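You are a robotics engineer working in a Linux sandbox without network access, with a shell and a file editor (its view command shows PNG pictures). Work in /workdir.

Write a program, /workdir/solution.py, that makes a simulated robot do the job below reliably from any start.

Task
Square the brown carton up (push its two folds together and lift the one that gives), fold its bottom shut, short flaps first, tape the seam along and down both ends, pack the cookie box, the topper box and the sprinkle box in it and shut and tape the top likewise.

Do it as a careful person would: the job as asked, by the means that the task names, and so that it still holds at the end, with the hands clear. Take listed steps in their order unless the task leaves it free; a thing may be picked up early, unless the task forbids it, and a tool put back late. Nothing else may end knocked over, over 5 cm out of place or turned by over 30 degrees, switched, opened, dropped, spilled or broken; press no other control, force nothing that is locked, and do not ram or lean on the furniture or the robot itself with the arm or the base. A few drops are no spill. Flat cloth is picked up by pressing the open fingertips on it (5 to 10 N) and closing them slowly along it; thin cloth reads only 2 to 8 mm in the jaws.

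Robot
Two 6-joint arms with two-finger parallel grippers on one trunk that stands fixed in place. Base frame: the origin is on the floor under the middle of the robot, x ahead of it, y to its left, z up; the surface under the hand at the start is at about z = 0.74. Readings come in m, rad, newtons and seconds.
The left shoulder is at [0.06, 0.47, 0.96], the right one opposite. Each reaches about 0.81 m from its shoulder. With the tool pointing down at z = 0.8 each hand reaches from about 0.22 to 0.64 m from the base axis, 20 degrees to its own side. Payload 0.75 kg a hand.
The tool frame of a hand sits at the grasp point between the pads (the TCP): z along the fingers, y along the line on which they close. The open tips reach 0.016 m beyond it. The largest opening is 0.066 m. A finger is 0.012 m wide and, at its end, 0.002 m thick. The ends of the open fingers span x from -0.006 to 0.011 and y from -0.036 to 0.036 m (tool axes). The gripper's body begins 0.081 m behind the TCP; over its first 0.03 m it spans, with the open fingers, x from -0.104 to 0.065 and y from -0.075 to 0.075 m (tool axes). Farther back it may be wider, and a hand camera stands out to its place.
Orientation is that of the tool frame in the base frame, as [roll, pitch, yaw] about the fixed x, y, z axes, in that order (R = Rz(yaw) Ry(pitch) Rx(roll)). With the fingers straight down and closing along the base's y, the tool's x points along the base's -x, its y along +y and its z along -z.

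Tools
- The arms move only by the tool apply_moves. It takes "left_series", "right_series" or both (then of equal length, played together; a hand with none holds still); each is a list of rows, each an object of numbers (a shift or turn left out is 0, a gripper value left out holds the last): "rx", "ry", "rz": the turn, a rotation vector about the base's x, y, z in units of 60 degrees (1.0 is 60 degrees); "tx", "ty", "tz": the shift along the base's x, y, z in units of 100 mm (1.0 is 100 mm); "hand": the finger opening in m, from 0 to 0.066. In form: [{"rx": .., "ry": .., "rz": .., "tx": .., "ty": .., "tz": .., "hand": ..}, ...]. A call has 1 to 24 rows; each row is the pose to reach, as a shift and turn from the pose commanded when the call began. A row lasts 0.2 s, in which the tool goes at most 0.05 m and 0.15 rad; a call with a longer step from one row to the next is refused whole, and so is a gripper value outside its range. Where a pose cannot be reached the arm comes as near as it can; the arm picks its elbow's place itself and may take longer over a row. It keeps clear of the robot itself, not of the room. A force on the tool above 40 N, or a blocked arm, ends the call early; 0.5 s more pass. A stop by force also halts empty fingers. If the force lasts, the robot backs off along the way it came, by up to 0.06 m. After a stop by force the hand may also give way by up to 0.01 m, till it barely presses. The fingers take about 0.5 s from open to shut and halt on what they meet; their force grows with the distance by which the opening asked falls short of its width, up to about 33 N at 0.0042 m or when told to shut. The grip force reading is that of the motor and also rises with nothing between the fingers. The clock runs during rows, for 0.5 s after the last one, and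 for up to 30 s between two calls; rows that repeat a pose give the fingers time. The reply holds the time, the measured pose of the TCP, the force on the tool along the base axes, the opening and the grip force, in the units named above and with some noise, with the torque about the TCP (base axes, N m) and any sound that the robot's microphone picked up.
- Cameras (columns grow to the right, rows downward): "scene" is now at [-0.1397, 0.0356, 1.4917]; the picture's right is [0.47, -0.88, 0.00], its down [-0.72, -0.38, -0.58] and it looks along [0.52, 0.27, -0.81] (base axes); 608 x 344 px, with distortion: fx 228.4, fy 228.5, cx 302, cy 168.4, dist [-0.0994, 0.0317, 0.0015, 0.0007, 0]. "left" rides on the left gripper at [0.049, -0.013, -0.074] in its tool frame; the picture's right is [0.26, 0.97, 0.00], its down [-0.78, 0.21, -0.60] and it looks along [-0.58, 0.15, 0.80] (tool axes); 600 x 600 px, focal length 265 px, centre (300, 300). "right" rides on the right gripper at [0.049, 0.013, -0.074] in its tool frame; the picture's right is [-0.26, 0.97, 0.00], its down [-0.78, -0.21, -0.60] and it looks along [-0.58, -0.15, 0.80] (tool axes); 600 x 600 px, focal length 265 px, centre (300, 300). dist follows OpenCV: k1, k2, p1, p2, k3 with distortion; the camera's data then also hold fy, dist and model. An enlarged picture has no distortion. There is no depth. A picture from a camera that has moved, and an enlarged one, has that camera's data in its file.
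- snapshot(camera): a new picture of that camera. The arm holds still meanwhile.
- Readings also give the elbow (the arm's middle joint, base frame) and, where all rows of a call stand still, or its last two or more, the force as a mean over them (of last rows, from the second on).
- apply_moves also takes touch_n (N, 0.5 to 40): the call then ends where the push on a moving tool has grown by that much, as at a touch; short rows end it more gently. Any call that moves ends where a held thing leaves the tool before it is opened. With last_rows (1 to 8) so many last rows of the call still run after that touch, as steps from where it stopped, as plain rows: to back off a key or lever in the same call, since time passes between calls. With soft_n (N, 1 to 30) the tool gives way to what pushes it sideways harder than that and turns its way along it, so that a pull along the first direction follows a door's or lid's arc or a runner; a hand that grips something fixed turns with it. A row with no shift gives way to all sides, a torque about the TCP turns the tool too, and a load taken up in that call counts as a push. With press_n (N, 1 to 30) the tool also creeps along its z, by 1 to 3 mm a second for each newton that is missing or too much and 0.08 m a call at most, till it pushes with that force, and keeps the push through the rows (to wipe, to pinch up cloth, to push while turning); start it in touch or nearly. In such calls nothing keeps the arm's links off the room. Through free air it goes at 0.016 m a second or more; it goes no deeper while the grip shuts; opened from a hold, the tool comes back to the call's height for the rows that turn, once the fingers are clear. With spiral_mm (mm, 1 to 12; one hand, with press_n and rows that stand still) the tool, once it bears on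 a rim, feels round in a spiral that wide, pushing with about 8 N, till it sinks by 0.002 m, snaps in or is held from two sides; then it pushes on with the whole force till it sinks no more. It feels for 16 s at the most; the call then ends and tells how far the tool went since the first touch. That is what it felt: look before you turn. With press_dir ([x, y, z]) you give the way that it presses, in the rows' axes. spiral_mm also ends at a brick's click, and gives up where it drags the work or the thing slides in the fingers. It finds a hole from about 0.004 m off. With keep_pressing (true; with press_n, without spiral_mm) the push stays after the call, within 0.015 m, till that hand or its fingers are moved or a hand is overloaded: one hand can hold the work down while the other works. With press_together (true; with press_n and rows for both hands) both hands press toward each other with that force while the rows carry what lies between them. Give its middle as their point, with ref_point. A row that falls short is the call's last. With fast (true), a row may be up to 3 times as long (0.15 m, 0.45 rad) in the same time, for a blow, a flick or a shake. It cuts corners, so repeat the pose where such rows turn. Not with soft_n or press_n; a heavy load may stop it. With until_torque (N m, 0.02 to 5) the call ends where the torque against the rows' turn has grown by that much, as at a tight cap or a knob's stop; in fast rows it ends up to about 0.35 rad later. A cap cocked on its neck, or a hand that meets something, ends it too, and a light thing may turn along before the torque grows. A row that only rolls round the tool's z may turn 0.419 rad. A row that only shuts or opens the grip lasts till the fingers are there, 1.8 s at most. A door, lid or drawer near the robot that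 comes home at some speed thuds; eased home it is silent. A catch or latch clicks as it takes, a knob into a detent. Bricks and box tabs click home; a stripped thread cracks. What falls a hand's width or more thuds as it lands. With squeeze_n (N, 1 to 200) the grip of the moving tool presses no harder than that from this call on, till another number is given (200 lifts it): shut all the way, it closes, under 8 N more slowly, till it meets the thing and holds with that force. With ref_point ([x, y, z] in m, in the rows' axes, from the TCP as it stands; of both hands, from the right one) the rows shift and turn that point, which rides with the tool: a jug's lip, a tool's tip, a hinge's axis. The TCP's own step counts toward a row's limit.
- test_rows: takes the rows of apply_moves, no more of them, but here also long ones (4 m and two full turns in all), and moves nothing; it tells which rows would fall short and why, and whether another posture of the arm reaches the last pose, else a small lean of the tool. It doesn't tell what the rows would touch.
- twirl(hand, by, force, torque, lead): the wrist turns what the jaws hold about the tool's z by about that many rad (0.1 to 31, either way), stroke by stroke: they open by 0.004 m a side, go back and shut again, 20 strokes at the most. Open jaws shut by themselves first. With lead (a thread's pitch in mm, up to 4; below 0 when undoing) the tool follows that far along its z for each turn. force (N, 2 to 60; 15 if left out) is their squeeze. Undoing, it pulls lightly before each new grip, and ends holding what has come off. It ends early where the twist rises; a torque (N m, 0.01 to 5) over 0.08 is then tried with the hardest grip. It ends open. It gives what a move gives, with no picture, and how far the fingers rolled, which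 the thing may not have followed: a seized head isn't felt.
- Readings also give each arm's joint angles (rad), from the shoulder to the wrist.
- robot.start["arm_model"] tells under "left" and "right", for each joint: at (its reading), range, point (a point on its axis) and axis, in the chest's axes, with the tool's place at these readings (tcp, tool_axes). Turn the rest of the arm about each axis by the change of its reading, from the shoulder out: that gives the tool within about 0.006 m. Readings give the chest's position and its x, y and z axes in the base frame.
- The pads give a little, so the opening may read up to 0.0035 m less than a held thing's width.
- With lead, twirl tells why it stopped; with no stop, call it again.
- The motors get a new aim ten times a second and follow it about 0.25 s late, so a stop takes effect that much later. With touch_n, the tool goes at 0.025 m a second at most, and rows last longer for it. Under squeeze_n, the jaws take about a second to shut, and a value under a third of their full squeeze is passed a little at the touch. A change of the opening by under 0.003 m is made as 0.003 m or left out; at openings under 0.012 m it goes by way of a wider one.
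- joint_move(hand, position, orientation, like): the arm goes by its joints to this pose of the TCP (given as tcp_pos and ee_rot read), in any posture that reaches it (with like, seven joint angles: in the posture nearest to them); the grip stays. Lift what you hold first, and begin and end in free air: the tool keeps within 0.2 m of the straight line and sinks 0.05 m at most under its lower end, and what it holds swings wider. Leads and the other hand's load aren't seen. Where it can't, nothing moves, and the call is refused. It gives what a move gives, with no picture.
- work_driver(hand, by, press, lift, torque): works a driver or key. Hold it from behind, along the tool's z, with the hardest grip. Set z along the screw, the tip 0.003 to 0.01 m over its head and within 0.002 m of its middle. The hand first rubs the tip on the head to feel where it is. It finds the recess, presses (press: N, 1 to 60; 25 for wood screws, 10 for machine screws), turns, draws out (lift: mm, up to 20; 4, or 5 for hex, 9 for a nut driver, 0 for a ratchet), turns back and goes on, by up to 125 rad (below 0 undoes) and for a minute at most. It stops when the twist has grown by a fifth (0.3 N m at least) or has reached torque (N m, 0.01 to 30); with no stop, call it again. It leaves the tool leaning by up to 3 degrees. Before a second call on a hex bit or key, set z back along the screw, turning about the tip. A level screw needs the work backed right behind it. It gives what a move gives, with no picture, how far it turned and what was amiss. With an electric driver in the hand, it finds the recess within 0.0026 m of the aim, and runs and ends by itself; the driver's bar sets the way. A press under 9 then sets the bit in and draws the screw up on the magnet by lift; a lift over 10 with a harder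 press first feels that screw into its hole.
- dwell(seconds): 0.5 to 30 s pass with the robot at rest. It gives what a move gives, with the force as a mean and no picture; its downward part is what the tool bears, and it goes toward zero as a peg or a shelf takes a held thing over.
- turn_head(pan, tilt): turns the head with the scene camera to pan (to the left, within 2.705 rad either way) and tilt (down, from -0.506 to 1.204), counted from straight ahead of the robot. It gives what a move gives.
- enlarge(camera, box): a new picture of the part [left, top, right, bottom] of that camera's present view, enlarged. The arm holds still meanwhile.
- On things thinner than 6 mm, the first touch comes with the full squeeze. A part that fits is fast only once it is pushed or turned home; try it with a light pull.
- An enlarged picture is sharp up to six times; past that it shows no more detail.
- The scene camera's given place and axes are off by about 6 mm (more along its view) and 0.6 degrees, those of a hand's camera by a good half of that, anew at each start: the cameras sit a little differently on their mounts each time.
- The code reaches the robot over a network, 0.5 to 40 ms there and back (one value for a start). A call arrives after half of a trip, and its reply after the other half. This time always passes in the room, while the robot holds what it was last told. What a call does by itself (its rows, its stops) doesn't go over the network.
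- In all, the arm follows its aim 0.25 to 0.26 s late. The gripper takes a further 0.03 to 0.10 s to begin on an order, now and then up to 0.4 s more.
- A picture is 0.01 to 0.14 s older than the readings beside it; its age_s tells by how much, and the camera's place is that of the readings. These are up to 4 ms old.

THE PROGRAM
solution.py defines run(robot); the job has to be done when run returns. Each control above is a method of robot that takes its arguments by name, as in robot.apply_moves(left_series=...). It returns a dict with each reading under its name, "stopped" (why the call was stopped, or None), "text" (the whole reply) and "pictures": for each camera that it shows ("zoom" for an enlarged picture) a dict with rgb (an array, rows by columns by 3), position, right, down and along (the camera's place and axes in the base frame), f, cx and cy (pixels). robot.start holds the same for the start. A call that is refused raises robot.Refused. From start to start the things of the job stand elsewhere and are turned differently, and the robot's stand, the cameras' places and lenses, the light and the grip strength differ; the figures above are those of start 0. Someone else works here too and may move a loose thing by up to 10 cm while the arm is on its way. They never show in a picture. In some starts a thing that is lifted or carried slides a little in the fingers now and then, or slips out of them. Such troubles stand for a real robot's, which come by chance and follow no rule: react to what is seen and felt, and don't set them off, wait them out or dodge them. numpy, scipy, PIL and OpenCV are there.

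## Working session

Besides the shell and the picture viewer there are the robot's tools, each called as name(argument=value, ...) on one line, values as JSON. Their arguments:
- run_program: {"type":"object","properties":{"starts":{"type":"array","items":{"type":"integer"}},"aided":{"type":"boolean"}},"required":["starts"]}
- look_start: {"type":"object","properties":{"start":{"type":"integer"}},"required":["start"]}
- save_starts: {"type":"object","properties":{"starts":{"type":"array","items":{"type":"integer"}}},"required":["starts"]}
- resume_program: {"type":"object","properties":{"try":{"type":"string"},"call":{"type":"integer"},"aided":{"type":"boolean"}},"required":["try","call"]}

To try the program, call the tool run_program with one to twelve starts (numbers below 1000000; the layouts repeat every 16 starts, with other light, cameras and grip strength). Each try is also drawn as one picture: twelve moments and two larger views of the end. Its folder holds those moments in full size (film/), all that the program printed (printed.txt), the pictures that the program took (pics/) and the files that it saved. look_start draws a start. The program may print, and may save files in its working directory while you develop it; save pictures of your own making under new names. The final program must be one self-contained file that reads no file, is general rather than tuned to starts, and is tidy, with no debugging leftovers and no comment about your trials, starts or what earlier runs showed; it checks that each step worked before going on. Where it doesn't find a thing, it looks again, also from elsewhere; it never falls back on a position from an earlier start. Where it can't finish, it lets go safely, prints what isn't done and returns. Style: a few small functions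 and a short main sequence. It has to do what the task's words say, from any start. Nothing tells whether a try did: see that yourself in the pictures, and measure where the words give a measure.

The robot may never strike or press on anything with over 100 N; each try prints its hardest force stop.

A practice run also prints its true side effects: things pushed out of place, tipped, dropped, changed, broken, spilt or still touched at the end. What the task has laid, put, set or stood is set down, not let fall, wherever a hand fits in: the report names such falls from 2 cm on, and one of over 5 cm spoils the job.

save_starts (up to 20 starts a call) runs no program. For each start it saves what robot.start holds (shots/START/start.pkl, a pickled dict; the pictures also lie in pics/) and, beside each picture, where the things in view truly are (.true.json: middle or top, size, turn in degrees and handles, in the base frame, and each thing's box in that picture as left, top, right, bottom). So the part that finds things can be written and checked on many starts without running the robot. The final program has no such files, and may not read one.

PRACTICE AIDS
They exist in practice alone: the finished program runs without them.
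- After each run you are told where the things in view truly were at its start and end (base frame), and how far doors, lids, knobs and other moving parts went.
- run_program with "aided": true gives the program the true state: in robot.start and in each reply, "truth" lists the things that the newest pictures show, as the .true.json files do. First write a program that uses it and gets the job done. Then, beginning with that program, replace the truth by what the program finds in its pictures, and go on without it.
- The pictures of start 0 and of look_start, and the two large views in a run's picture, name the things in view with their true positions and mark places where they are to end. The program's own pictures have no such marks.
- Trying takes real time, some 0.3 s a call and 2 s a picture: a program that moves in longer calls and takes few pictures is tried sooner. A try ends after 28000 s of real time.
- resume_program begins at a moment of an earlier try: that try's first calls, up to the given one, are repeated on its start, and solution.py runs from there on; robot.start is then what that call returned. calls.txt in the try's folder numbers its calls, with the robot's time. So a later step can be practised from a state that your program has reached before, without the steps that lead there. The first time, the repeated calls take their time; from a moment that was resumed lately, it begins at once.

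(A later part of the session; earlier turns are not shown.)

```bash
cd /workdir; ls src dev; wc -l src/*.py; cat src/a_core.py src/b_things.py
```

```text
dev:
__pycache__
cs.py
e1.py
ed.py
id1.py
id2.py
id3.py
kin.py
lib.py
m
mont.py
ortho.py
ov1.py
p.sh
sol_main.py
sv.py
t1.py
t2.py
t3.py
t4.py
t5.py
t6.py
t7.py
t8.py
t9.py
tab.py
v1.py
v2.py
v3.py
v4.py
v5.py
v6.py
v7.py
v8.py
vt.py
wrap.py

src:
a_core.py
b_things.py
c_see.py
d_steps.py
e_tape.py
f_top.py
  292 src/a_core.py
   21 src/b_things.py
  380 src/c_see.py
  327 src/d_steps.py
  158 src/e_tape.py
  160 src/f_top.py
 1338 total
"""Square up a flat carton, shut and tape its bottom, pack three boxes in it, shut and tape its top."""
import re
from collections import namedtuple
from itertools import chain, product

import cv2
import numpy as np
from scipy.optimize import least_squares
from scipy.spatial.transform import Rotation

X, Y, Z = np.eye(3)
SIDE = {'left': 1, 'right': -1}
TABLE = 0.74


class Trouble(Exception):
    """A step did not go as it should."""


# ---------------------------------------------------------------- geometry (m, degrees)

def vec(*values):
    return np.array(values, float)


def unit(v):
    return v / np.linalg.norm(v)


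def sin(degrees):
    return np.sin(np.radians(degrees))


def cos(degrees):
    return np.cos(np.radians(degrees))


def heading(v):
    return np.degrees(np.arctan2(v[1], v[0]))


def wrap(degrees, period=360):
    return (degrees + period / 2) % period - period / 2


def turn(rotvec):
    return cv2.Rodrigues(np.asarray(rotvec, float))[0]


def rot(axis, degrees):
    return turn(axis * np.radians(degrees))


def rotvec(R):
    return Rotation.from_matrix(R).as_rotvec()


class Spot:
    """An upright frame: a centre and a turn about the vertical."""

    def __init__(self, centre, yaw):
        self.c, self.yaw, self.R = np.array(centre, float), yaw, rot(Z, yaw)

    def at(self, x, y, z=0.0):
        return self.c + self.R @ vec(x, y, z)

    def toward(self, other, share):
        return Spot(self.c + share * (other.c - self.c), self.yaw + share * wrap(other.yaw - self.yaw))

    def near(self, other, distance, degrees):
        return np.linalg.norm((other.c - self.c)[:2]) < distance and abs(wrap(other.yaw - self.yaw)) < degrees


# ---------------------------------------------------------------- the arms

SHOULDER = {hand: vec(0.06, 0.47 * side, 0.96) for hand, side in SIDE.items()}
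UPPER_ARM, FOREARM, WRIST, CRANK = 0.3059, 0.3, 0.1997, 0.1974
JOINT_RANGE = np.array([[-3.054, 3.054], [-1.815, 1.2217], [0.035, 3.107],
                        [-3.054, 3.054], [-1.8326, 2.199], [-3.054, 3.054]])
STIFFNESS = vec(90, 300, 250, 40, 70, 20)       # N m per rad
DOWN = np.diag([-1.0, 1.0, -1.0])
FINGERTIP = 0.016
OPEN = 0.066

# A tool pose to reach, with the finger opening and the force and torque that the tool is to exert there.
Way = namedtuple('Way', 'p R gap load', defaults=(None, np.zeros(6)))


def forward(hand, q):
    """Tool position, tool axes and Jacobian at the joint angles q."""
    spin, upper = -SIDE[hand] * Z, UPPER_ARM * vec(np.sin(CRANK), 0, np.cos(CRANK))
    links = ((spin, 0 * Z), (Y, upper), (Y, FOREARM * Z), (spin, 0 * Z), (Y, 0 * Z), (spin, WRIST * Z))
    p, R, joints = SHOULDER[hand], np.eye(3), []
    for angle, (axis, link) in zip(q, links):
        joints.append((p, R @ axis))
        R = R @ turn(axis * angle)
        p = p + R @ link
    points, axes = map(np.array, zip(*joints))
    return p, R, np.hstack([np.cross(axes, p - points), axes]).T


def inverse(hand, p, R):
    """Joint angles for a tool pose: with the wrist bent down, and with it bent the other way."""
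    s, wrist = -SIDE[hand], p - WRIST * R[:, 2] - SHOULDER[hand]
    d = min(np.linalg.norm(wrist), UPPER_ARM + FOREARM - 1e-4)
    waist, slope = np.arctan2(wrist[1], wrist[0]), np.arctan2(np.hypot(*wrist[:2]), wrist[2])
    upper = slope - np.arccos((UPPER_ARM ** 2 + d * d - FOREARM ** 2) / (2 * UPPER_ARM * d)) - CRANK
    fore = slope + np.arccos((FOREARM ** 2 + d * d - UPPER_ARM ** 2) / (2 * FOREARM * d))
    M = (turn(waist * Z) @ turn(fore * Y)).T @ R
    twist, bend, roll = np.arctan2(M[1, 2], M[0, 2]), np.arccos(np.clip(M[2, 2], -1, 1)), np.arctan2(M[2, 1], -M[2, 0])
    arm = [s * waist, upper, fore - upper]
    return (vec(*arm, s * twist, bend, s * roll),
            vec(*arm, s * (twist - np.pi * np.sign(twist)), -bend, s * (roll - np.pi * np.sign(roll))))


def sag_and_friction(q):
    """How far each joint rests off its aim by the arm's weight, and how far it trails by friction."""
    fore = q[1] + q[2]
    tool = np.sin(fore) * np.cos(q[4]) + np.cos(fore) * np.sin(q[4]) * np.cos(q[3])
    sag = vec(0, 0.0162 * np.sin(q[1] + CRANK) + 0.0118 * np.sin(fore) + 0.002 * tool,
              0.0072 * np.sin(fore) + 0.0156 * tool, 0, 0, 0)
    return sag, vec(0.0037, 0, 0.0059, 0.0031, 0.0032, 0.009) + 0.63 * np.abs(sag)


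def wrench(force, arm):
    return np.concatenate([force, np.cross(arm, force)])


def tip(point, R, gap=None, push=0 * Z):
    """The way that puts the fingertips on a point, pushing with a force."""
    reach = FINGERTIP * R[:, 2]
    return Way(point - reach, R, gap, wrench(push, reach))


def moved(way, shift, gap=None):
    """The same way shifted, without its load."""
    return Way(way.p + shift, way.R, way.gap if gap is None else gap)


def between(a, b, share):
    return Way(a.p + share * (b.p - a.p), turn(share * rotvec(b.R @ a.R.T)) @ a.R, b.gap,
               a.load + share * (b.load - a.load))


def radius(hand, point):
    return np.linalg.norm((point - SHOULDER[hand][:2]) if len(point) == 2 else (point - SHOULDER[hand])[:2])


def outward(hand, point):
    """Tool axes that point down with the camera on the shoulder's side."""
    return rot(Z, heading(point - SHOULDER[hand])) @ DOWN


class Arm:
    """What one arm was told. Its aim leads the wanted pose by sag, friction and the load."""

    def __init__(self, hand, reading):
        self.hand, self.reading, self.offset = hand, reading, np.zeros(6)      # offset: true less read joint angles
        self.reset()

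    def joints(self):
        return np.delete(self.reading[self.hand + '_joint angles'], 2)

    def as_read(self):
        R = Rotation.from_euler('xyz', self.reading[self.hand + '_ee_rot']).as_matrix()
        return Way(vec(*self.reading[self.hand + '_tcp_pos']), R)

    def pose(self):
        read = self.as_read()
        (p, R, _), (true_p, true_R, _) = (forward(self.hand, self.joints() + k * self.offset) for k in (0, 1))
        return Way(read.p + true_p - p, true_R @ R.T @ read.R)

    def fingertip(self):
        now = self.pose()
        return now.p + FINGERTIP * now.R[:, 2]

    def gap(self):
        return self.reading[self.hand + '_grip_width']

    def lag(self):
        return self.want.p - self.pose().p

    def reset(self):
        self.want, self.aim = self.pose(), self.as_read()
        self.q, self.sense = self.joints() + self.offset, np.zeros(6)

    def lead(self, way, q=None):
        if q is None:
            q = min(inverse(self.hand, way.p, way.R), key=lambda other: np.abs(other - self.q).sum())
        self.sense, self.q = np.clip(self.sense + (q - self.q) / 0.003, -1, 1), q
        sag, friction = sag_and_friction(q)
        give = forward(self.hand, q)[2].T @ way.load / STIFFNESS
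        return Way(*forward(self.hand, q - self.offset - sag + friction * self.sense + give)[:2])

    def rows(self, ways):
        """Rows for apply_moves through closely spaced ways."""
        start, rows = self.aim, []
        for way in ways:
            goal = self.lead(way)
            shift, twist = goal.p - self.aim.p, rotvec(goal.R @ self.aim.R.T)
            self.aim = Way(self.aim.p + shift * min(1, 0.0495 / (np.linalg.norm(shift) + 1e-9)),
                           turn(twist * min(1, 0.148 / (np.linalg.norm(twist) + 1e-9))) @ self.aim.R)
            values = [*(self.aim.p - start.p) * 10, *rotvec(self.aim.R @ start.R.T) / np.radians(60)]
            rows.append(dict(zip(('tx', 'ty', 'tz', 'rx', 'ry', 'rz'), map(float, values))))
            if way.gap is not None:
                rows[-1]['hand'] = float(way.gap)
        self.want = ways[-1]
        return rows

    def learn(self):
        """After a move through free air, take most of the remaining error into the next aims."""
        now = self.pose()
        self.aim = Way(self.aim.p - 0.6 * self.lag(), turn(0.4 * rotvec(now.R @ self.want.R.T)) @ self.aim.R)


class Bench:
    """The robot and what it knows about the table."""

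    def __init__(self, robot):
        self.robot, self.heard, self.tries = robot, '', 0
        self.at, self.packed, self.mount = {}, [], np.zeros(6)
        self.arm = {hand: Arm(hand, robot.start) for hand in SIDE}

    def call(self, tool, **arguments):
        reply = getattr(self.robot, tool)(**arguments)
        if 'left_tcp_pos' in reply:
            self.heard += str(reply.get('heard') or '')
            for arm in self.arm.values():
                arm.reading = reply
        short = [key for key in reply if 'hand out of reach' in key
                 and max(map(float, re.findall(r'short by ([0-9.]+) m', reply[key]) or [1])) > 0.01]
        if reply['stopped'] or short:
            for arm in self.arm.values():
                arm.reset()
            raise Trouble(reply['stopped'] or short[0])
        return reply

    def move(self, ways, speed=0.2, hold=0, touching=False):
        """Play one list of ways for each hand named, in step with one another."""
        steps = {hand: [self.arm[hand].want] for hand in ways}
        for goals in zip(*ways.values()):
            legs = [(steps[hand][-1], goal) for hand, goal in zip(ways, goals)]
            count = max(max(np.linalg.norm(b.p - a.p) / (0.2 * speed), np.linalg.norm(rotvec(b.R @ a.R.T)) / 0.125,
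                            np.linalg.norm((b.load - a.load)[:3]) / 4) for a, b in legs)
            count = max(1, int(np.ceil(count - 1e-6)))
            for hand, (a, b) in zip(ways, legs):
                steps[hand] += [between(a, b, (k + 1) / count) for k in range(count)]
        steps = {hand: line[1:] + line[-1:] * hold for hand, line in steps.items()}
        self.heard = ''
        for first in range(0, len(next(iter(steps.values()))), 24):
            self.call('apply_moves', **{hand + '_series': self.arm[hand].rows(line[first:first + 24])
                                        for hand, line in steps.items()})
        if not touching:
            for hand in ways:
                self.arm[hand].learn()

    def go(self, hand, *ways, **how):
        self.move({hand: ways}, **how)

    def both(self, ways_of, **how):
        self.move({hand: ways_of(hand) for hand in SIDE}, **how)

    def braced(self, hand, *ways, **how):
        """Move one hand while the other, where it is, takes up the level part of the push."""
        other = min(SIDE, key=hand.__eq__)
        still = self.arm[other].want
        self.move({hand: ways, other: [still._replace(load=vec(*-way.load[:2], *still.load[2:])) for way in ways]},
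                  touching=True, **how)

    def grip(self, hand, gap, squeeze=200):
        rows = self.arm[hand].rows([self.arm[hand].want._replace(gap=gap)] * 3)
        self.call('apply_moves', squeeze_n=squeeze, **{hand + '_series': rows})

    def jump(self, hand, way, wrist_up=False):
        """Go by the joints, which may change the way that the wrist is bent."""
        arm = self.arm[hand]
        q = inverse(hand, way.p, way.R)[wrist_up]
        arm.want, arm.aim = way, arm.lead(way, q)
        self.call('joint_move', hand=hand, position=arm.aim.p.tolist(), like=np.insert(q, 2, 0).tolist(),
                  orientation=Rotation.from_matrix(arm.aim.R).as_euler('xyz').tolist())

    def lift(self, height, *hands):
        self.move({hand: [moved(self.arm[hand].want, height * Z)] for hand in hands or SIDE})

    def park(self, *hands):
        """Take hands that are clear of the work out of the scene camera's view."""
        ways = {hand: [Way(vec(0.3, 0.4 * SIDE[hand], 1.04), DOWN)] for hand in hands or SIDE}
        for hand in list(ways):
            if self.arm[hand].q[4] < 0 or abs(self.arm[hand].q[3]) > 1.7:
                self.jump(hand, *ways.pop(hand))
        if ways:
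            self.move(ways)


# ---------------------------------------------------------------- the things

# The carton's frame has its origin in the middle of the walls and x along the seam, away from the robot.
HALF_LENGTH, HALF_WIDTH, FLAP = 0.1115, 0.0765, 0.076
END, LID = 0.1133, 0.05                         # outer face of an end wall, and of the shut flaps
SHORT_HINGE, LONG_HINGE = 0.0445, 0.048
ON_BOTTOM, ON_FLAPS, ON_SIDE, ON_END = TABLE + vec(LID, 0.124, 0.0785, END)
FLAT_HALF = vec(0.124, 0.185)                   # flat: x towards the top flaps, the folds at either end of y
FLAT_TOP = 0.0115
BOXES = {'cookie box': vec(0.115, 0.056, 0.038), 'topper box': vec(0.095, 0.05, 0.034),
         'sprinkle box': vec(0.075, 0.046, 0.036)}

# The gun's frame, as it lies on its side: x from the handle to the nose.
GUN_OUTLINE = ((-0.033, 0), (0.125, 0.065)), ((0.12, -0.035), (0.04, 0.035))      # two rectangles: middle, half sizes
GUN_HEIGHT = 0.029
ROLLER, ROLLER_RADIUS = vec(0.1415, -0.0505, 0), 0.012
ROLL, ROLL_RADIUS = vec(0.033, 0.009, 0), 0.0535
GUN_GRIP = Way(vec(-0.04, -0.017, -0.009), DOWN @ rot(Z, 180))
GUN_WEIGHT, GUN_MIDDLE = 2.8, vec(0.04, -0.005, 0)
```

```bash
cd /workdir; cat src/c_see.py
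```

```text
# ---------------------------------------------------------------- pictures

# Tints as the logarithms of red and of blue over green, against the white of the table.
WHITE, CARD, TAPE, RED, BLUE, GREEN, DARK = range(7)
TINTS = np.array([(0, 0), (0.2, -0.3), (0.42, -0.75), (0.85, -0.1), (-0.3, 0.45), (-0.42, -0.55)], np.float32)
BOX_COLOURS = dict(zip(BOXES, (RED, BLUE, GREEN)))
BROWN = (CARD, TAPE)


class Camera:
    """The camera of a picture, whose mount is off by a turn and a shift."""

    def __init__(self, picture, mount):
        axes = np.array([picture[key] for key in ('right', 'down', 'along')])
        self.axes, self.position = turn(mount[:3]) @ axes, picture['position'] + mount[3:] @ axes
        self.focus, self.middle = vec(picture['f'], picture.get('fy', picture['f'])), vec(picture['cx'], picture['cy']) - 0.5
        self.picture, self.size = picture, vec(*picture['rgb'].shape[1::-1])

    def pixels(self, points):
        local = (np.reshape(points, (-1, 3)) - self.position) @ self.axes.T
        flat = local[:, :2] / np.maximum(local[:, 2:], 0.01)
        if 'dist' in self.picture:
            flat = cv2.projectPoints(np.insert(flat, 2, 1, 1), 0 * Z, 0 * Z, np.eye(3), vec(*self.picture['dist']))[0][:, 0]
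        return flat * self.focus + self.middle

    def per_metre(self, point):
        return self.focus[0] / ((point - self.position) @ self.axes[2])


class View(Camera):
    """A picture with its pixels sorted by colour."""

    def __init__(self, picture, mount=np.zeros(6)):
        super().__init__(picture, mount)
        rgb = cv2.GaussianBlur(picture['rgb'].astype(np.float32), (0, 0), 0.6)
        logs, unclipped = np.log(rgb + 3), rgb.max(-1) < 250
        logs -= np.median(logs[unclipped & (rgb[..., 2] >= np.percentile(rgb[unclipped, 2], 85))], 0)
        self.light, self.tint = logs[..., 1], logs[..., ::2] - logs[..., 1:2]
        self.colour = np.argmin(np.square(self.tint[:, :, None] - TINTS).sum(-1), -1)
        self.colour[(self.colour == WHITE) & (self.light < -0.85)] = DARK
        self.colour[rgb[..., 1] > 240] = WHITE
        slope = np.linalg.norm(np.gradient(cv2.GaussianBlur(np.log(rgb + 15), (0, 0), 0.8), axis=(0, 1)), axis=(0, 3))
        self.edges = (np.tanh(slope / 0.08) - 0.3) * (cv2.erode(np.uint8(self.colour == DARK), np.ones((3, 3))) == 0)

    def sample(self, image, points):
        """The image's values at a grid of points."""
        where = self.pixels(points).reshape(*points.shape[:2], 2).astype(np.float32)
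        return cv2.remap(image.astype(np.float32), where, None, cv2.INTER_LINEAR)

    def paint(self, parts):
        """Draw convex parts (corners, colours) over one another, each with its number."""
        canvas = np.zeros(self.colour.shape, np.uint8)
        for number, (corners, _) in enumerate(parts, 1):
            hull = cv2.convexHull((np.clip(self.pixels(corners), -2000, 2000) * 16).round().astype(np.int32))
            cv2.fillConvexPoly(canvas, hull, number, shift=4)
        return canvas

    def fit(self, model, guesses, steps, hiding=(DARK,), edges=0, held_back=0):
        """The values for which the model's parts best cover their colours, and how well they do, from 0 to 1.

        `edges` weighs how well their outlines lie on edges, `held_back` how near the values stay to the first guess.
        """
        votes = np.array([np.select([np.isin(self.colour, colours), np.isin(self.colour, hiding)], [1, 0], -1) * bool(colours)
                          for _, colours in [(None, ()), *model(*guesses[0])]], np.int8)

        def cover(canvas, window=np.s_[:, :]):
            return np.take_along_axis(votes[:, window[0], window[1]], canvas[window][None], 0)[0]

        def score(values):
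            canvas = self.paint(model(*values))
            left, top, width, height = cv2.boundingRect(canvas)
            window = np.s_[max(0, top - 1):top + height + 1, max(0, left - 1):left + width + 1]
            total = cover(canvas, window).sum() - np.sum(np.square(np.subtract(values, guesses[0]) / steps) * held_back)
            if edges:
                total += edges * self.edges[window][cv2.morphologyEx(canvas[window], cv2.MORPH_GRADIENT, np.ones((3, 3))) > 0].sum()
            return total

        rough = max((climb(score, guess, steps, (2, 1, 0.5)) for guess in guesses), key=score)
        best = climb(score, rough, steps, (1, 0.5, 0.25, 0.12, 0.06))
        canvas = self.paint(model(*best))
        inside = cover(canvas)[votes.any((1, 2))[canvas]]
        rim = votes[1][(cv2.dilate(canvas, np.ones((11, 11))) > 0) & (cv2.dilate(canvas, np.ones((5, 5))) == 0)]
        return best, (inside > 0).sum() / max(1, (inside != 0).sum(), 0.4 * len(inside)) - (rim > 0).sum() / max(1, len(rim))


def climb(score, start, steps, scales):
    """Pattern search along each value, and along mixtures of them."""
    values, top = np.array(start, float), score(start)
    mixtures = np.random.default_rng(0).normal(0, 0.7, (len(scales), 2 * len(steps), len(steps)))
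    for scale, mixture in zip(scales, mixtures):
        for _ in range(12):
            before = top
            for move in np.vstack([np.eye(len(steps)), mixture]) * steps * scale:
                for other in (values + move, values - move):
                    if (value := score(other)) > top:
                        values, top = other, value
                        break
            if top == before:
                break
    return values


def grid(xs, ys, z):
    return np.stack(np.broadcast_arrays(xs[:, None], ys, z), -1)


def block(low, high):
    return np.array([(x, y, z) for x in (low[0], high[0]) for y in (low[1], high[1]) for z in (low[2], high[2])], float)


def drum(middle, size, low, high):
    return np.array([vec(*middle[:2], z) + size * vec(cos(a), sin(a), 0) for a in range(0, 360, 20) for z in (low, high)])


def placed(parts, centre, R):
    return [(centre + corners @ R.T, colours) for corners, colours in parts]


def standing(parts, height):
    """The model of a thing that stands with its origin at a height, by x, y and its turn."""
    return lambda x, y, yaw: placed(parts, vec(x, y, height), rot(Z, yaw))


# ---------------------------------------------------------------- what the things look like

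def box_parts(name):
    half = BOXES[name] / 2
    label = half * (0.88, 0.82, 1)
    return [(block(-half, half), (BOX_COLOURS[name],)), (block(label * (-1, -1, 1), label), ())]


FLAT_PARTS = [(block((*-FLAT_HALF, 0), (*FLAT_HALF, FLAT_TOP - 0.002)), BROWN)]
HANDLE_PART = block((-0.153, -0.028, -0.02), (-0.028, -0.006, 0.02)), (RED,)
GUN_PARTS = [(drum(ROLL, ROLL_RADIUS, -0.025, 0.025), ()), HANDLE_PART, (drum(ROLL, ROLL_RADIUS, 0.025, 0.025), (TAPE,)),
             (drum(ROLL, 0.038, 0.025, 0.025), (RED,))]
STRAND = np.array([(*end, z) for end in ((0.08, 0.035), (0.131, -0.0565)) for z in (-0.025, 0.025)])
HELD_GUN_PARTS = [HANDLE_PART, (STRAND, (TAPE,)), (drum(ROLLER, ROLLER_RADIUS, -0.025, 0.025), (TAPE,)),
                  (drum(ROLLER, ROLLER_RADIUS, 0.025, 0.025), (DARK, CARD)), (drum(ROLL, ROLL_RADIUS, -0.025, 0.025), (TAPE,)),
                  (drum(ROLL, ROLL_RADIUS, 0.025, 0.025), (CARD, WHITE)), (drum(ROLL, 0.038, 0.025, 0.025), (RED,))]


def carton_parts(low, high, skew, flaps=()):
    """The walls from one height to another, out of square by an angle, and flaps (outward, angle) on them."""
    shear = np.array([[1, sin(skew), 0], [0, cos(skew), 0], [0, 0, 1]])
    parts = [block((-END, -HALF_WIDTH - 0.002, low), (END, HALF_WIDTH + 0.002, high))]
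    for out, angle in flaps:
        half = HALF_WIDTH - 0.004 if out[0] else HALF_LENGTH - 0.002
        parts.append(np.array([on_flap(Spot(0 * Z, 0), out, angle, rho, off, along) for rho in (0, FLAP)
                               for off in (-0.002, 0.002) for along in (-half, half)]))
    return [(corners @ shear.T, BROWN) for corners in parts]


# For each thing: its parts, the height of its origin, the colours that give it away, its size, and what may hide it.
LOOKS = {'gun': (GUN_PARTS, TABLE + GUN_HEIGHT, (TAPE,), 0.1, (DARK, CARD)), 'flat': (FLAT_PARTS, TABLE, (CARD,), 0.17, (DARK,)),
         **{name: (box_parts(name), TABLE + size[2] / 2, (BOX_COLOURS[name],), 0.07, (DARK, *BROWN)) for name, size in BOXES.items()}}
TIPS = LONG_HINGE + FLAP
# For each state: the height of the carton's middle, how it is tipped over, and its parts by skew and by flap angles.
SHAPES = {
    'tube': (None, rot(Y, -90) @ rot(Z, -90), lambda skew, *_: carton_parts(-TIPS, TIPS, skew)),
    'open': (ON_FLAPS, np.eye(3), lambda skew, *_: carton_parts(-TIPS, TIPS, skew)),
    'tucked': (ON_FLAPS, np.eye(3), lambda skew, a, b: carton_parts(-TIPS, LONG_HINGE, skew, ((Y, a), (-Y, b)))),
    'bottom shut': (ON_FLAPS, np.eye(3), lambda skew, *_: carton_parts(-TIPS, LID, skew)),
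    'on end': (ON_END, rot(Y, -90), lambda *_: carton_parts(-LID, TIPS, 0)),
    'upright': (ON_BOTTOM, np.eye(3), lambda _, a, b: carton_parts(-LID, LONG_HINGE, 0, ((Y, a), (-Y, b), (X, 0), (-X, 0)))),
    'top shut': (ON_BOTTOM, np.eye(3), lambda *_: carton_parts(-LID, LID, 0)),
}


def carton_model(state):
    height, tipped, parts = SHAPES[state]

    def model(x, y, yaw, skew, a, b):
        z = height or TABLE + 0.002 + HALF_WIDTH * cos(skew)
        return placed(parts(skew, a, b), vec(x, y, z), rot(Z, yaw) @ tipped)

    return model


# ---------------------------------------------------------------- looking

TABLE_MIDDLE, HEAD = vec(0.46, 0.06, TABLE), dict(pan=0.1, tilt=0.95)


def turn_head(b, **aim):
    b.call('turn_head', **aim)
    b.scene = b.call('snapshot', camera='scene')['pictures']['scene']


def scene_view(b, centre, half):
    """An enlarged picture round a point, which shows `half` above and below it."""
    camera = Camera(b.scene, b.mount)
    middle, reach = camera.pixels(centre)[0], half * camera.per_metre(centre) * camera.size / camera.size[1]
    box = [*np.maximum(0, middle - reach), *np.minimum(camera.size, middle + reach)]
    return View(b.call('enlarge', camera='scene', box=list(map(int, box)))['pictures']['zoom'], b.mount)


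def hand_view(b, hand):
    picture, read, true = b.call('snapshot', camera=hand)['pictures'][hand], b.arm[hand].as_read(), b.arm[hand].pose()
    R = true.R @ read.R.T
    return View({**picture, 'position': true.p + R @ (picture['position'] - read.p),
                 **{key: R @ picture[key] for key in ('right', 'down', 'along')}})


def views(b, centre, half):
    """One look after another: close round a point, at the whole table, from the hands, with the head turned."""
    yield scene_view(b, centre, half)
    yield scene_view(b, TABLE_MIDDLE, 0.33)
    for hand in sorted(SIDE, key=lambda hand: radius(hand, centre)):
        yield hand_view(b, hand)
    for pan in (0.6, -0.4):
        turn_head(b, **{**HEAD, 'pan': pan})
        view = scene_view(b, TABLE_MIDDLE, 0.4)
        turn_head(b, **HEAD)
        yield view


def likely_places(b, view, colours, size, height):
    """The three places on the work table where the colours fill a square of this size best."""
    points = grid(np.arange(0.2, 0.78, 0.004), np.arange(b.right_end, 0.6, 0.004), height)
    share = cv2.GaussianBlur(view.sample(np.isin(view.colour, colours), points), (0, 0), size / 0.012)
    for _ in range(3):
        place = points.reshape(-1, 3)[np.argmax(share)]
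        share[np.linalg.norm(points - place, axis=-1) < size] = 0
        yield place


def match(b, view, name):
    """Where a box, the gun or the flat carton is in this view, or None."""
    parts, height, colours, size, hiding = LOOKS[name]
    if name in BOXES and 'gun' in b.at:
        view.colour[view.paint(placed(GUN_PARTS, b.at['gun'].c, b.at['gun'].R)) > 0] = DARK
    nearby = [(*b.at[name].c[:2], b.at[name].yaw)] if name in b.at else []
    anywhere = ((*place[:2], yaw) for place in likely_places(b, view, colours, size, height)
                for yaw in range(0, 360 if name == 'gun' else 180, 30))
    for guesses, good in ((nearby, 0.75), (anywhere, 0.62)):
        if guesses := nearby[:guesses is anywhere] + list(guesses):
            (x, y, yaw), quality = view.fit(standing(parts, height), guesses, (size / 10, size / 10, 7), hiding)
            seen(b, name, (x, y, yaw), quality)
            if quality > good:
                spot = Spot(vec(x, y, height), wrap(yaw))
                return bottom_first(view, spot) if name == 'flat' else spot


def bottom_first(view, flat):
    """Turn the flat carton's frame so that its short wall, which the slots between the flaps mark off, is on the left."""
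    def darkness(y):
        along = np.concatenate([np.linspace(0.06, 0.115, 12) * side for side in (-1, 1)])
        return view.sample(view.light, flat.c + grid(along, y + np.linspace(-0.01, 0.01, 21), FLAT_TOP) @ flat.R.T).min(1).mean()

    return flat if darkness(0.035) < darkness(-0.035) else Spot(flat.c, wrap(flat.yaw + 180))


def find(b, name, first=None):
    """Look for a box, the gun or the flat carton till it is seen, and keep its place."""
    for view in chain([first] if first else [], views(b, b.at[name].c if name in b.at else TABLE_MIDDLE, LOOKS[name][3] + 0.06)):
        if spot := match(b, view, name):
            b.at[name] = spot
            return spot
    raise Trouble(f'the {name} is nowhere to be seen')


def look_at_table(b, *names):
    view = scene_view(b, TABLE_MIDDLE, 0.3)
    for name in names:
        find(b, name, view)
    return view


Sight = namedtuple('Sight', 'state spot skew flaps quality')


def find_carton(b, *states, splay=0):
    """Where the opened carton is, and in which of the states; its turn is taken to be near the one last known."""
    known = b.at['carton']
    for view in views(b, known.c, 0.2):
        for far in (False, True):
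            places = [known.c, *likely_places(b, view, (CARD,), 0.15, known.c[2])][:1 + 2 * far]
            guesses = [(*place[:2], known.yaw + yaw, 0, -splay, -splay) for place in places for yaw in (0, -45, 45, 90)[:1 + 3 * far]]
            sights = []
            for state in states:
                (x, y, yaw, skew, *flaps), quality = view.fit(carton_model(state), guesses, (0.01, 0.01, 4, 4, 8, 8))
                spot = Spot(vec(x, y, SHAPES[state][0] or ON_SIDE), known.yaw + wrap(yaw - known.yaw, 180))
                sights.append(Sight(state, spot, skew, dict(zip(SIDE, flaps)), quality))
            best = max(sights, key=lambda sight: sight.quality)
            seen(b, 'carton', best, best.quality)
            if best.quality > 0.8:
                b.at['carton'] = best.spot
                return best
    raise Trouble('the carton is not seen as it should be: ' + ' or '.join(states))


def find_roller(b, point, G):
    """The true place of the held gun's roller, which is at the height of the point and near it; G is the gun's turn."""
    def model(x, y, lean, twist):
        R = G @ rot(Z, lean) @ rot(Y, twist)
        return placed(HELD_GUN_PARTS, vec(x, y, point[2]) - R @ ROLLER, R)

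    guesses = [(*point[:2] + shift, 0, 0) for shift in product((0, -0.015, 0.015), repeat=2)]
    view = scene_view(b, point + G @ (ROLL - ROLLER) * 0.8, 0.16)
    (x, y, lean, twist), quality = view.fit(model, guesses, (0.005, 0.005, 2, 3), edges=3, held_back=(0, 0, 60, 8))
    seen(b, 'roller', (x, y, lean, twist), quality)
    if quality < 0.45 or abs(twist) > 25:
        raise Trouble('the gun does not sit in the hand as it should')
    return vec(x, y, point[2])


# ---------------------------------------------------------------- bringing the arms and the camera to agree

SIGHTINGS = ((0.3, 0.07, 1.04, 20, 90), (0.3, 0.07, 1.04, 70, 90), (0.46, 0.07, 0.88, 70, 90), (0.3, 0.07, 0.87, 25, 50),
             (0.46, 0.27, 0.87, 25, 50), (0.33, 0.24, 0.98, 65, 90))      # fingertip x, y, z; the hand's lean and its heading
SEEN_TIP = vec(0.006, 0, 0.013)
ERROR_SIZES = np.concatenate([[0.007] * 3, [0.004, 0.004, 0.007], *[np.radians([0.7, 0.4, 0.4, 1.6, 1.5, 0.1])] * 2])


def tip_pixel(view, pose):
    """The dark pixel that lies farthest along the shut fingers, or None."""
    point = pose.p + pose.R @ SEEN_TIP
    (expected, behind), scale = view.pixels([point, point - 0.02 * pose.R[:, 2]]), view.per_metre(point)
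    dark = cv2.morphologyEx(np.uint8((view.light < -1) & (view.colour == DARK)), cv2.MORPH_OPEN, np.ones((3, 3)))
    _, patches, sizes, _ = cv2.connectedComponentsWithStats(dark)
    pixels = np.argwhere(dark & (sizes[patches, 4] > (0.025 * scale) ** 2))[:, ::-1]
    pixels, along = pixels[np.linalg.norm(pixels - expected, axis=1) < 0.045 * scale], unit(expected - behind)
    if len(pixels):
        return pixels[pixels @ along > (pixels @ along).max() - 0.002 * scale].mean(0) + 0.002 * scale * along


def calibrate(b):
    """Show the fingertips to the scene camera, and work out how its mount and the arms' joints are off."""
    sightings = []
    for x, y, z, lean, towards in SIGHTINGS:
        b.both(lambda hand: [tip(vec(x, SIDE[hand] * y, z), rot(Z, SIDE[hand] * (towards - 90)) @ rot(X, -SIDE[hand] * lean) @ DOWN, 0)],
               speed=0.24, hold=1)
        view = scene_view(b, vec(x, 0, z), max(0.13, 0.6 * y + 0.04))
        for k, arm in enumerate(b.arm.values()):
            if (pixel := tip_pixel(view, arm.pose())) is not None:
                sightings.append((k, Arm(arm.hand, arm.reading), view.picture, pixel))

    def misses(errors):
        for k, arm, picture, pixel in sightings:
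            arm.offset, camera = errors[6 + 6 * k:12 + 6 * k], Camera(picture, errors[:6])
            pose = arm.pose()
            yield (camera.pixels(pose.p + pose.R @ SEEN_TIP)[0] - pixel) / camera.per_metre(pose.p)

    errors = ERROR_SIZES * least_squares(lambda u: np.concatenate([0.5 * u, *[miss / 0.002 for miss in misses(u * ERROR_SIZES)]]),
                                         0 * ERROR_SIZES, loss='soft_l1', diff_step=None).x
    seen(b, 'calibration', errors, list(misses(errors)))
    if sum(np.linalg.norm(miss) < 0.004 for miss in misses(errors)) < 9:
        raise Trouble('the fingertips are not seen where the arms are')
    b.mount, b.arm['left'].offset, b.arm['right'].offset = errors.reshape(3, 6)


def calibrate_roll(b):
    """The hands' cameras see the flat carton turned by as much as the wrists are off."""
    flat = b.at['flat']
    b.both(lambda hand: [Way(vec(0.29, 0.02 + 0.12 * SIDE[hand], 1.0), DOWN, OPEN)], hold=1)
    for hand, arm in b.arm.items():
        (_, _, yaw), quality = hand_view(b, hand).fit(standing(FLAT_PARTS, TABLE), [(*flat.c[:2], flat.yaw)], (0.01, 0.01, 3))
        seen(b, 'roll', yaw - flat.yaw, quality)
        if quality > 0.7 and abs(yaw - flat.yaw) < 10:
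            arm.offset[5] -= SIDE[hand] * np.radians(yaw - flat.yaw)


def survey(b):
    """Get the arms and the cameras to agree, and find the things and the table's near edge."""
    turn_head(b, **HEAD)
    b.park()
    calibrate(b)
    b.park()
    b.right_end = -0.5
    view = look_at_table(b, 'gun')
    b.right_end = b.at['gun'].c[1] - 0.11
    for name in ('flat', *BOXES):
        find(b, name, view)
    xs = np.arange(0.34, 0.15, -0.004)
    dark = view.sample(view.colour == DARK, grid(xs, np.arange(-0.25, 0.4, 0.005), TABLE)).mean(1)
    b.edge = xs[np.argmax(np.append(dark[:-1] > 0.35, True))]
    calibrate_roll(b)
    b.park()
```

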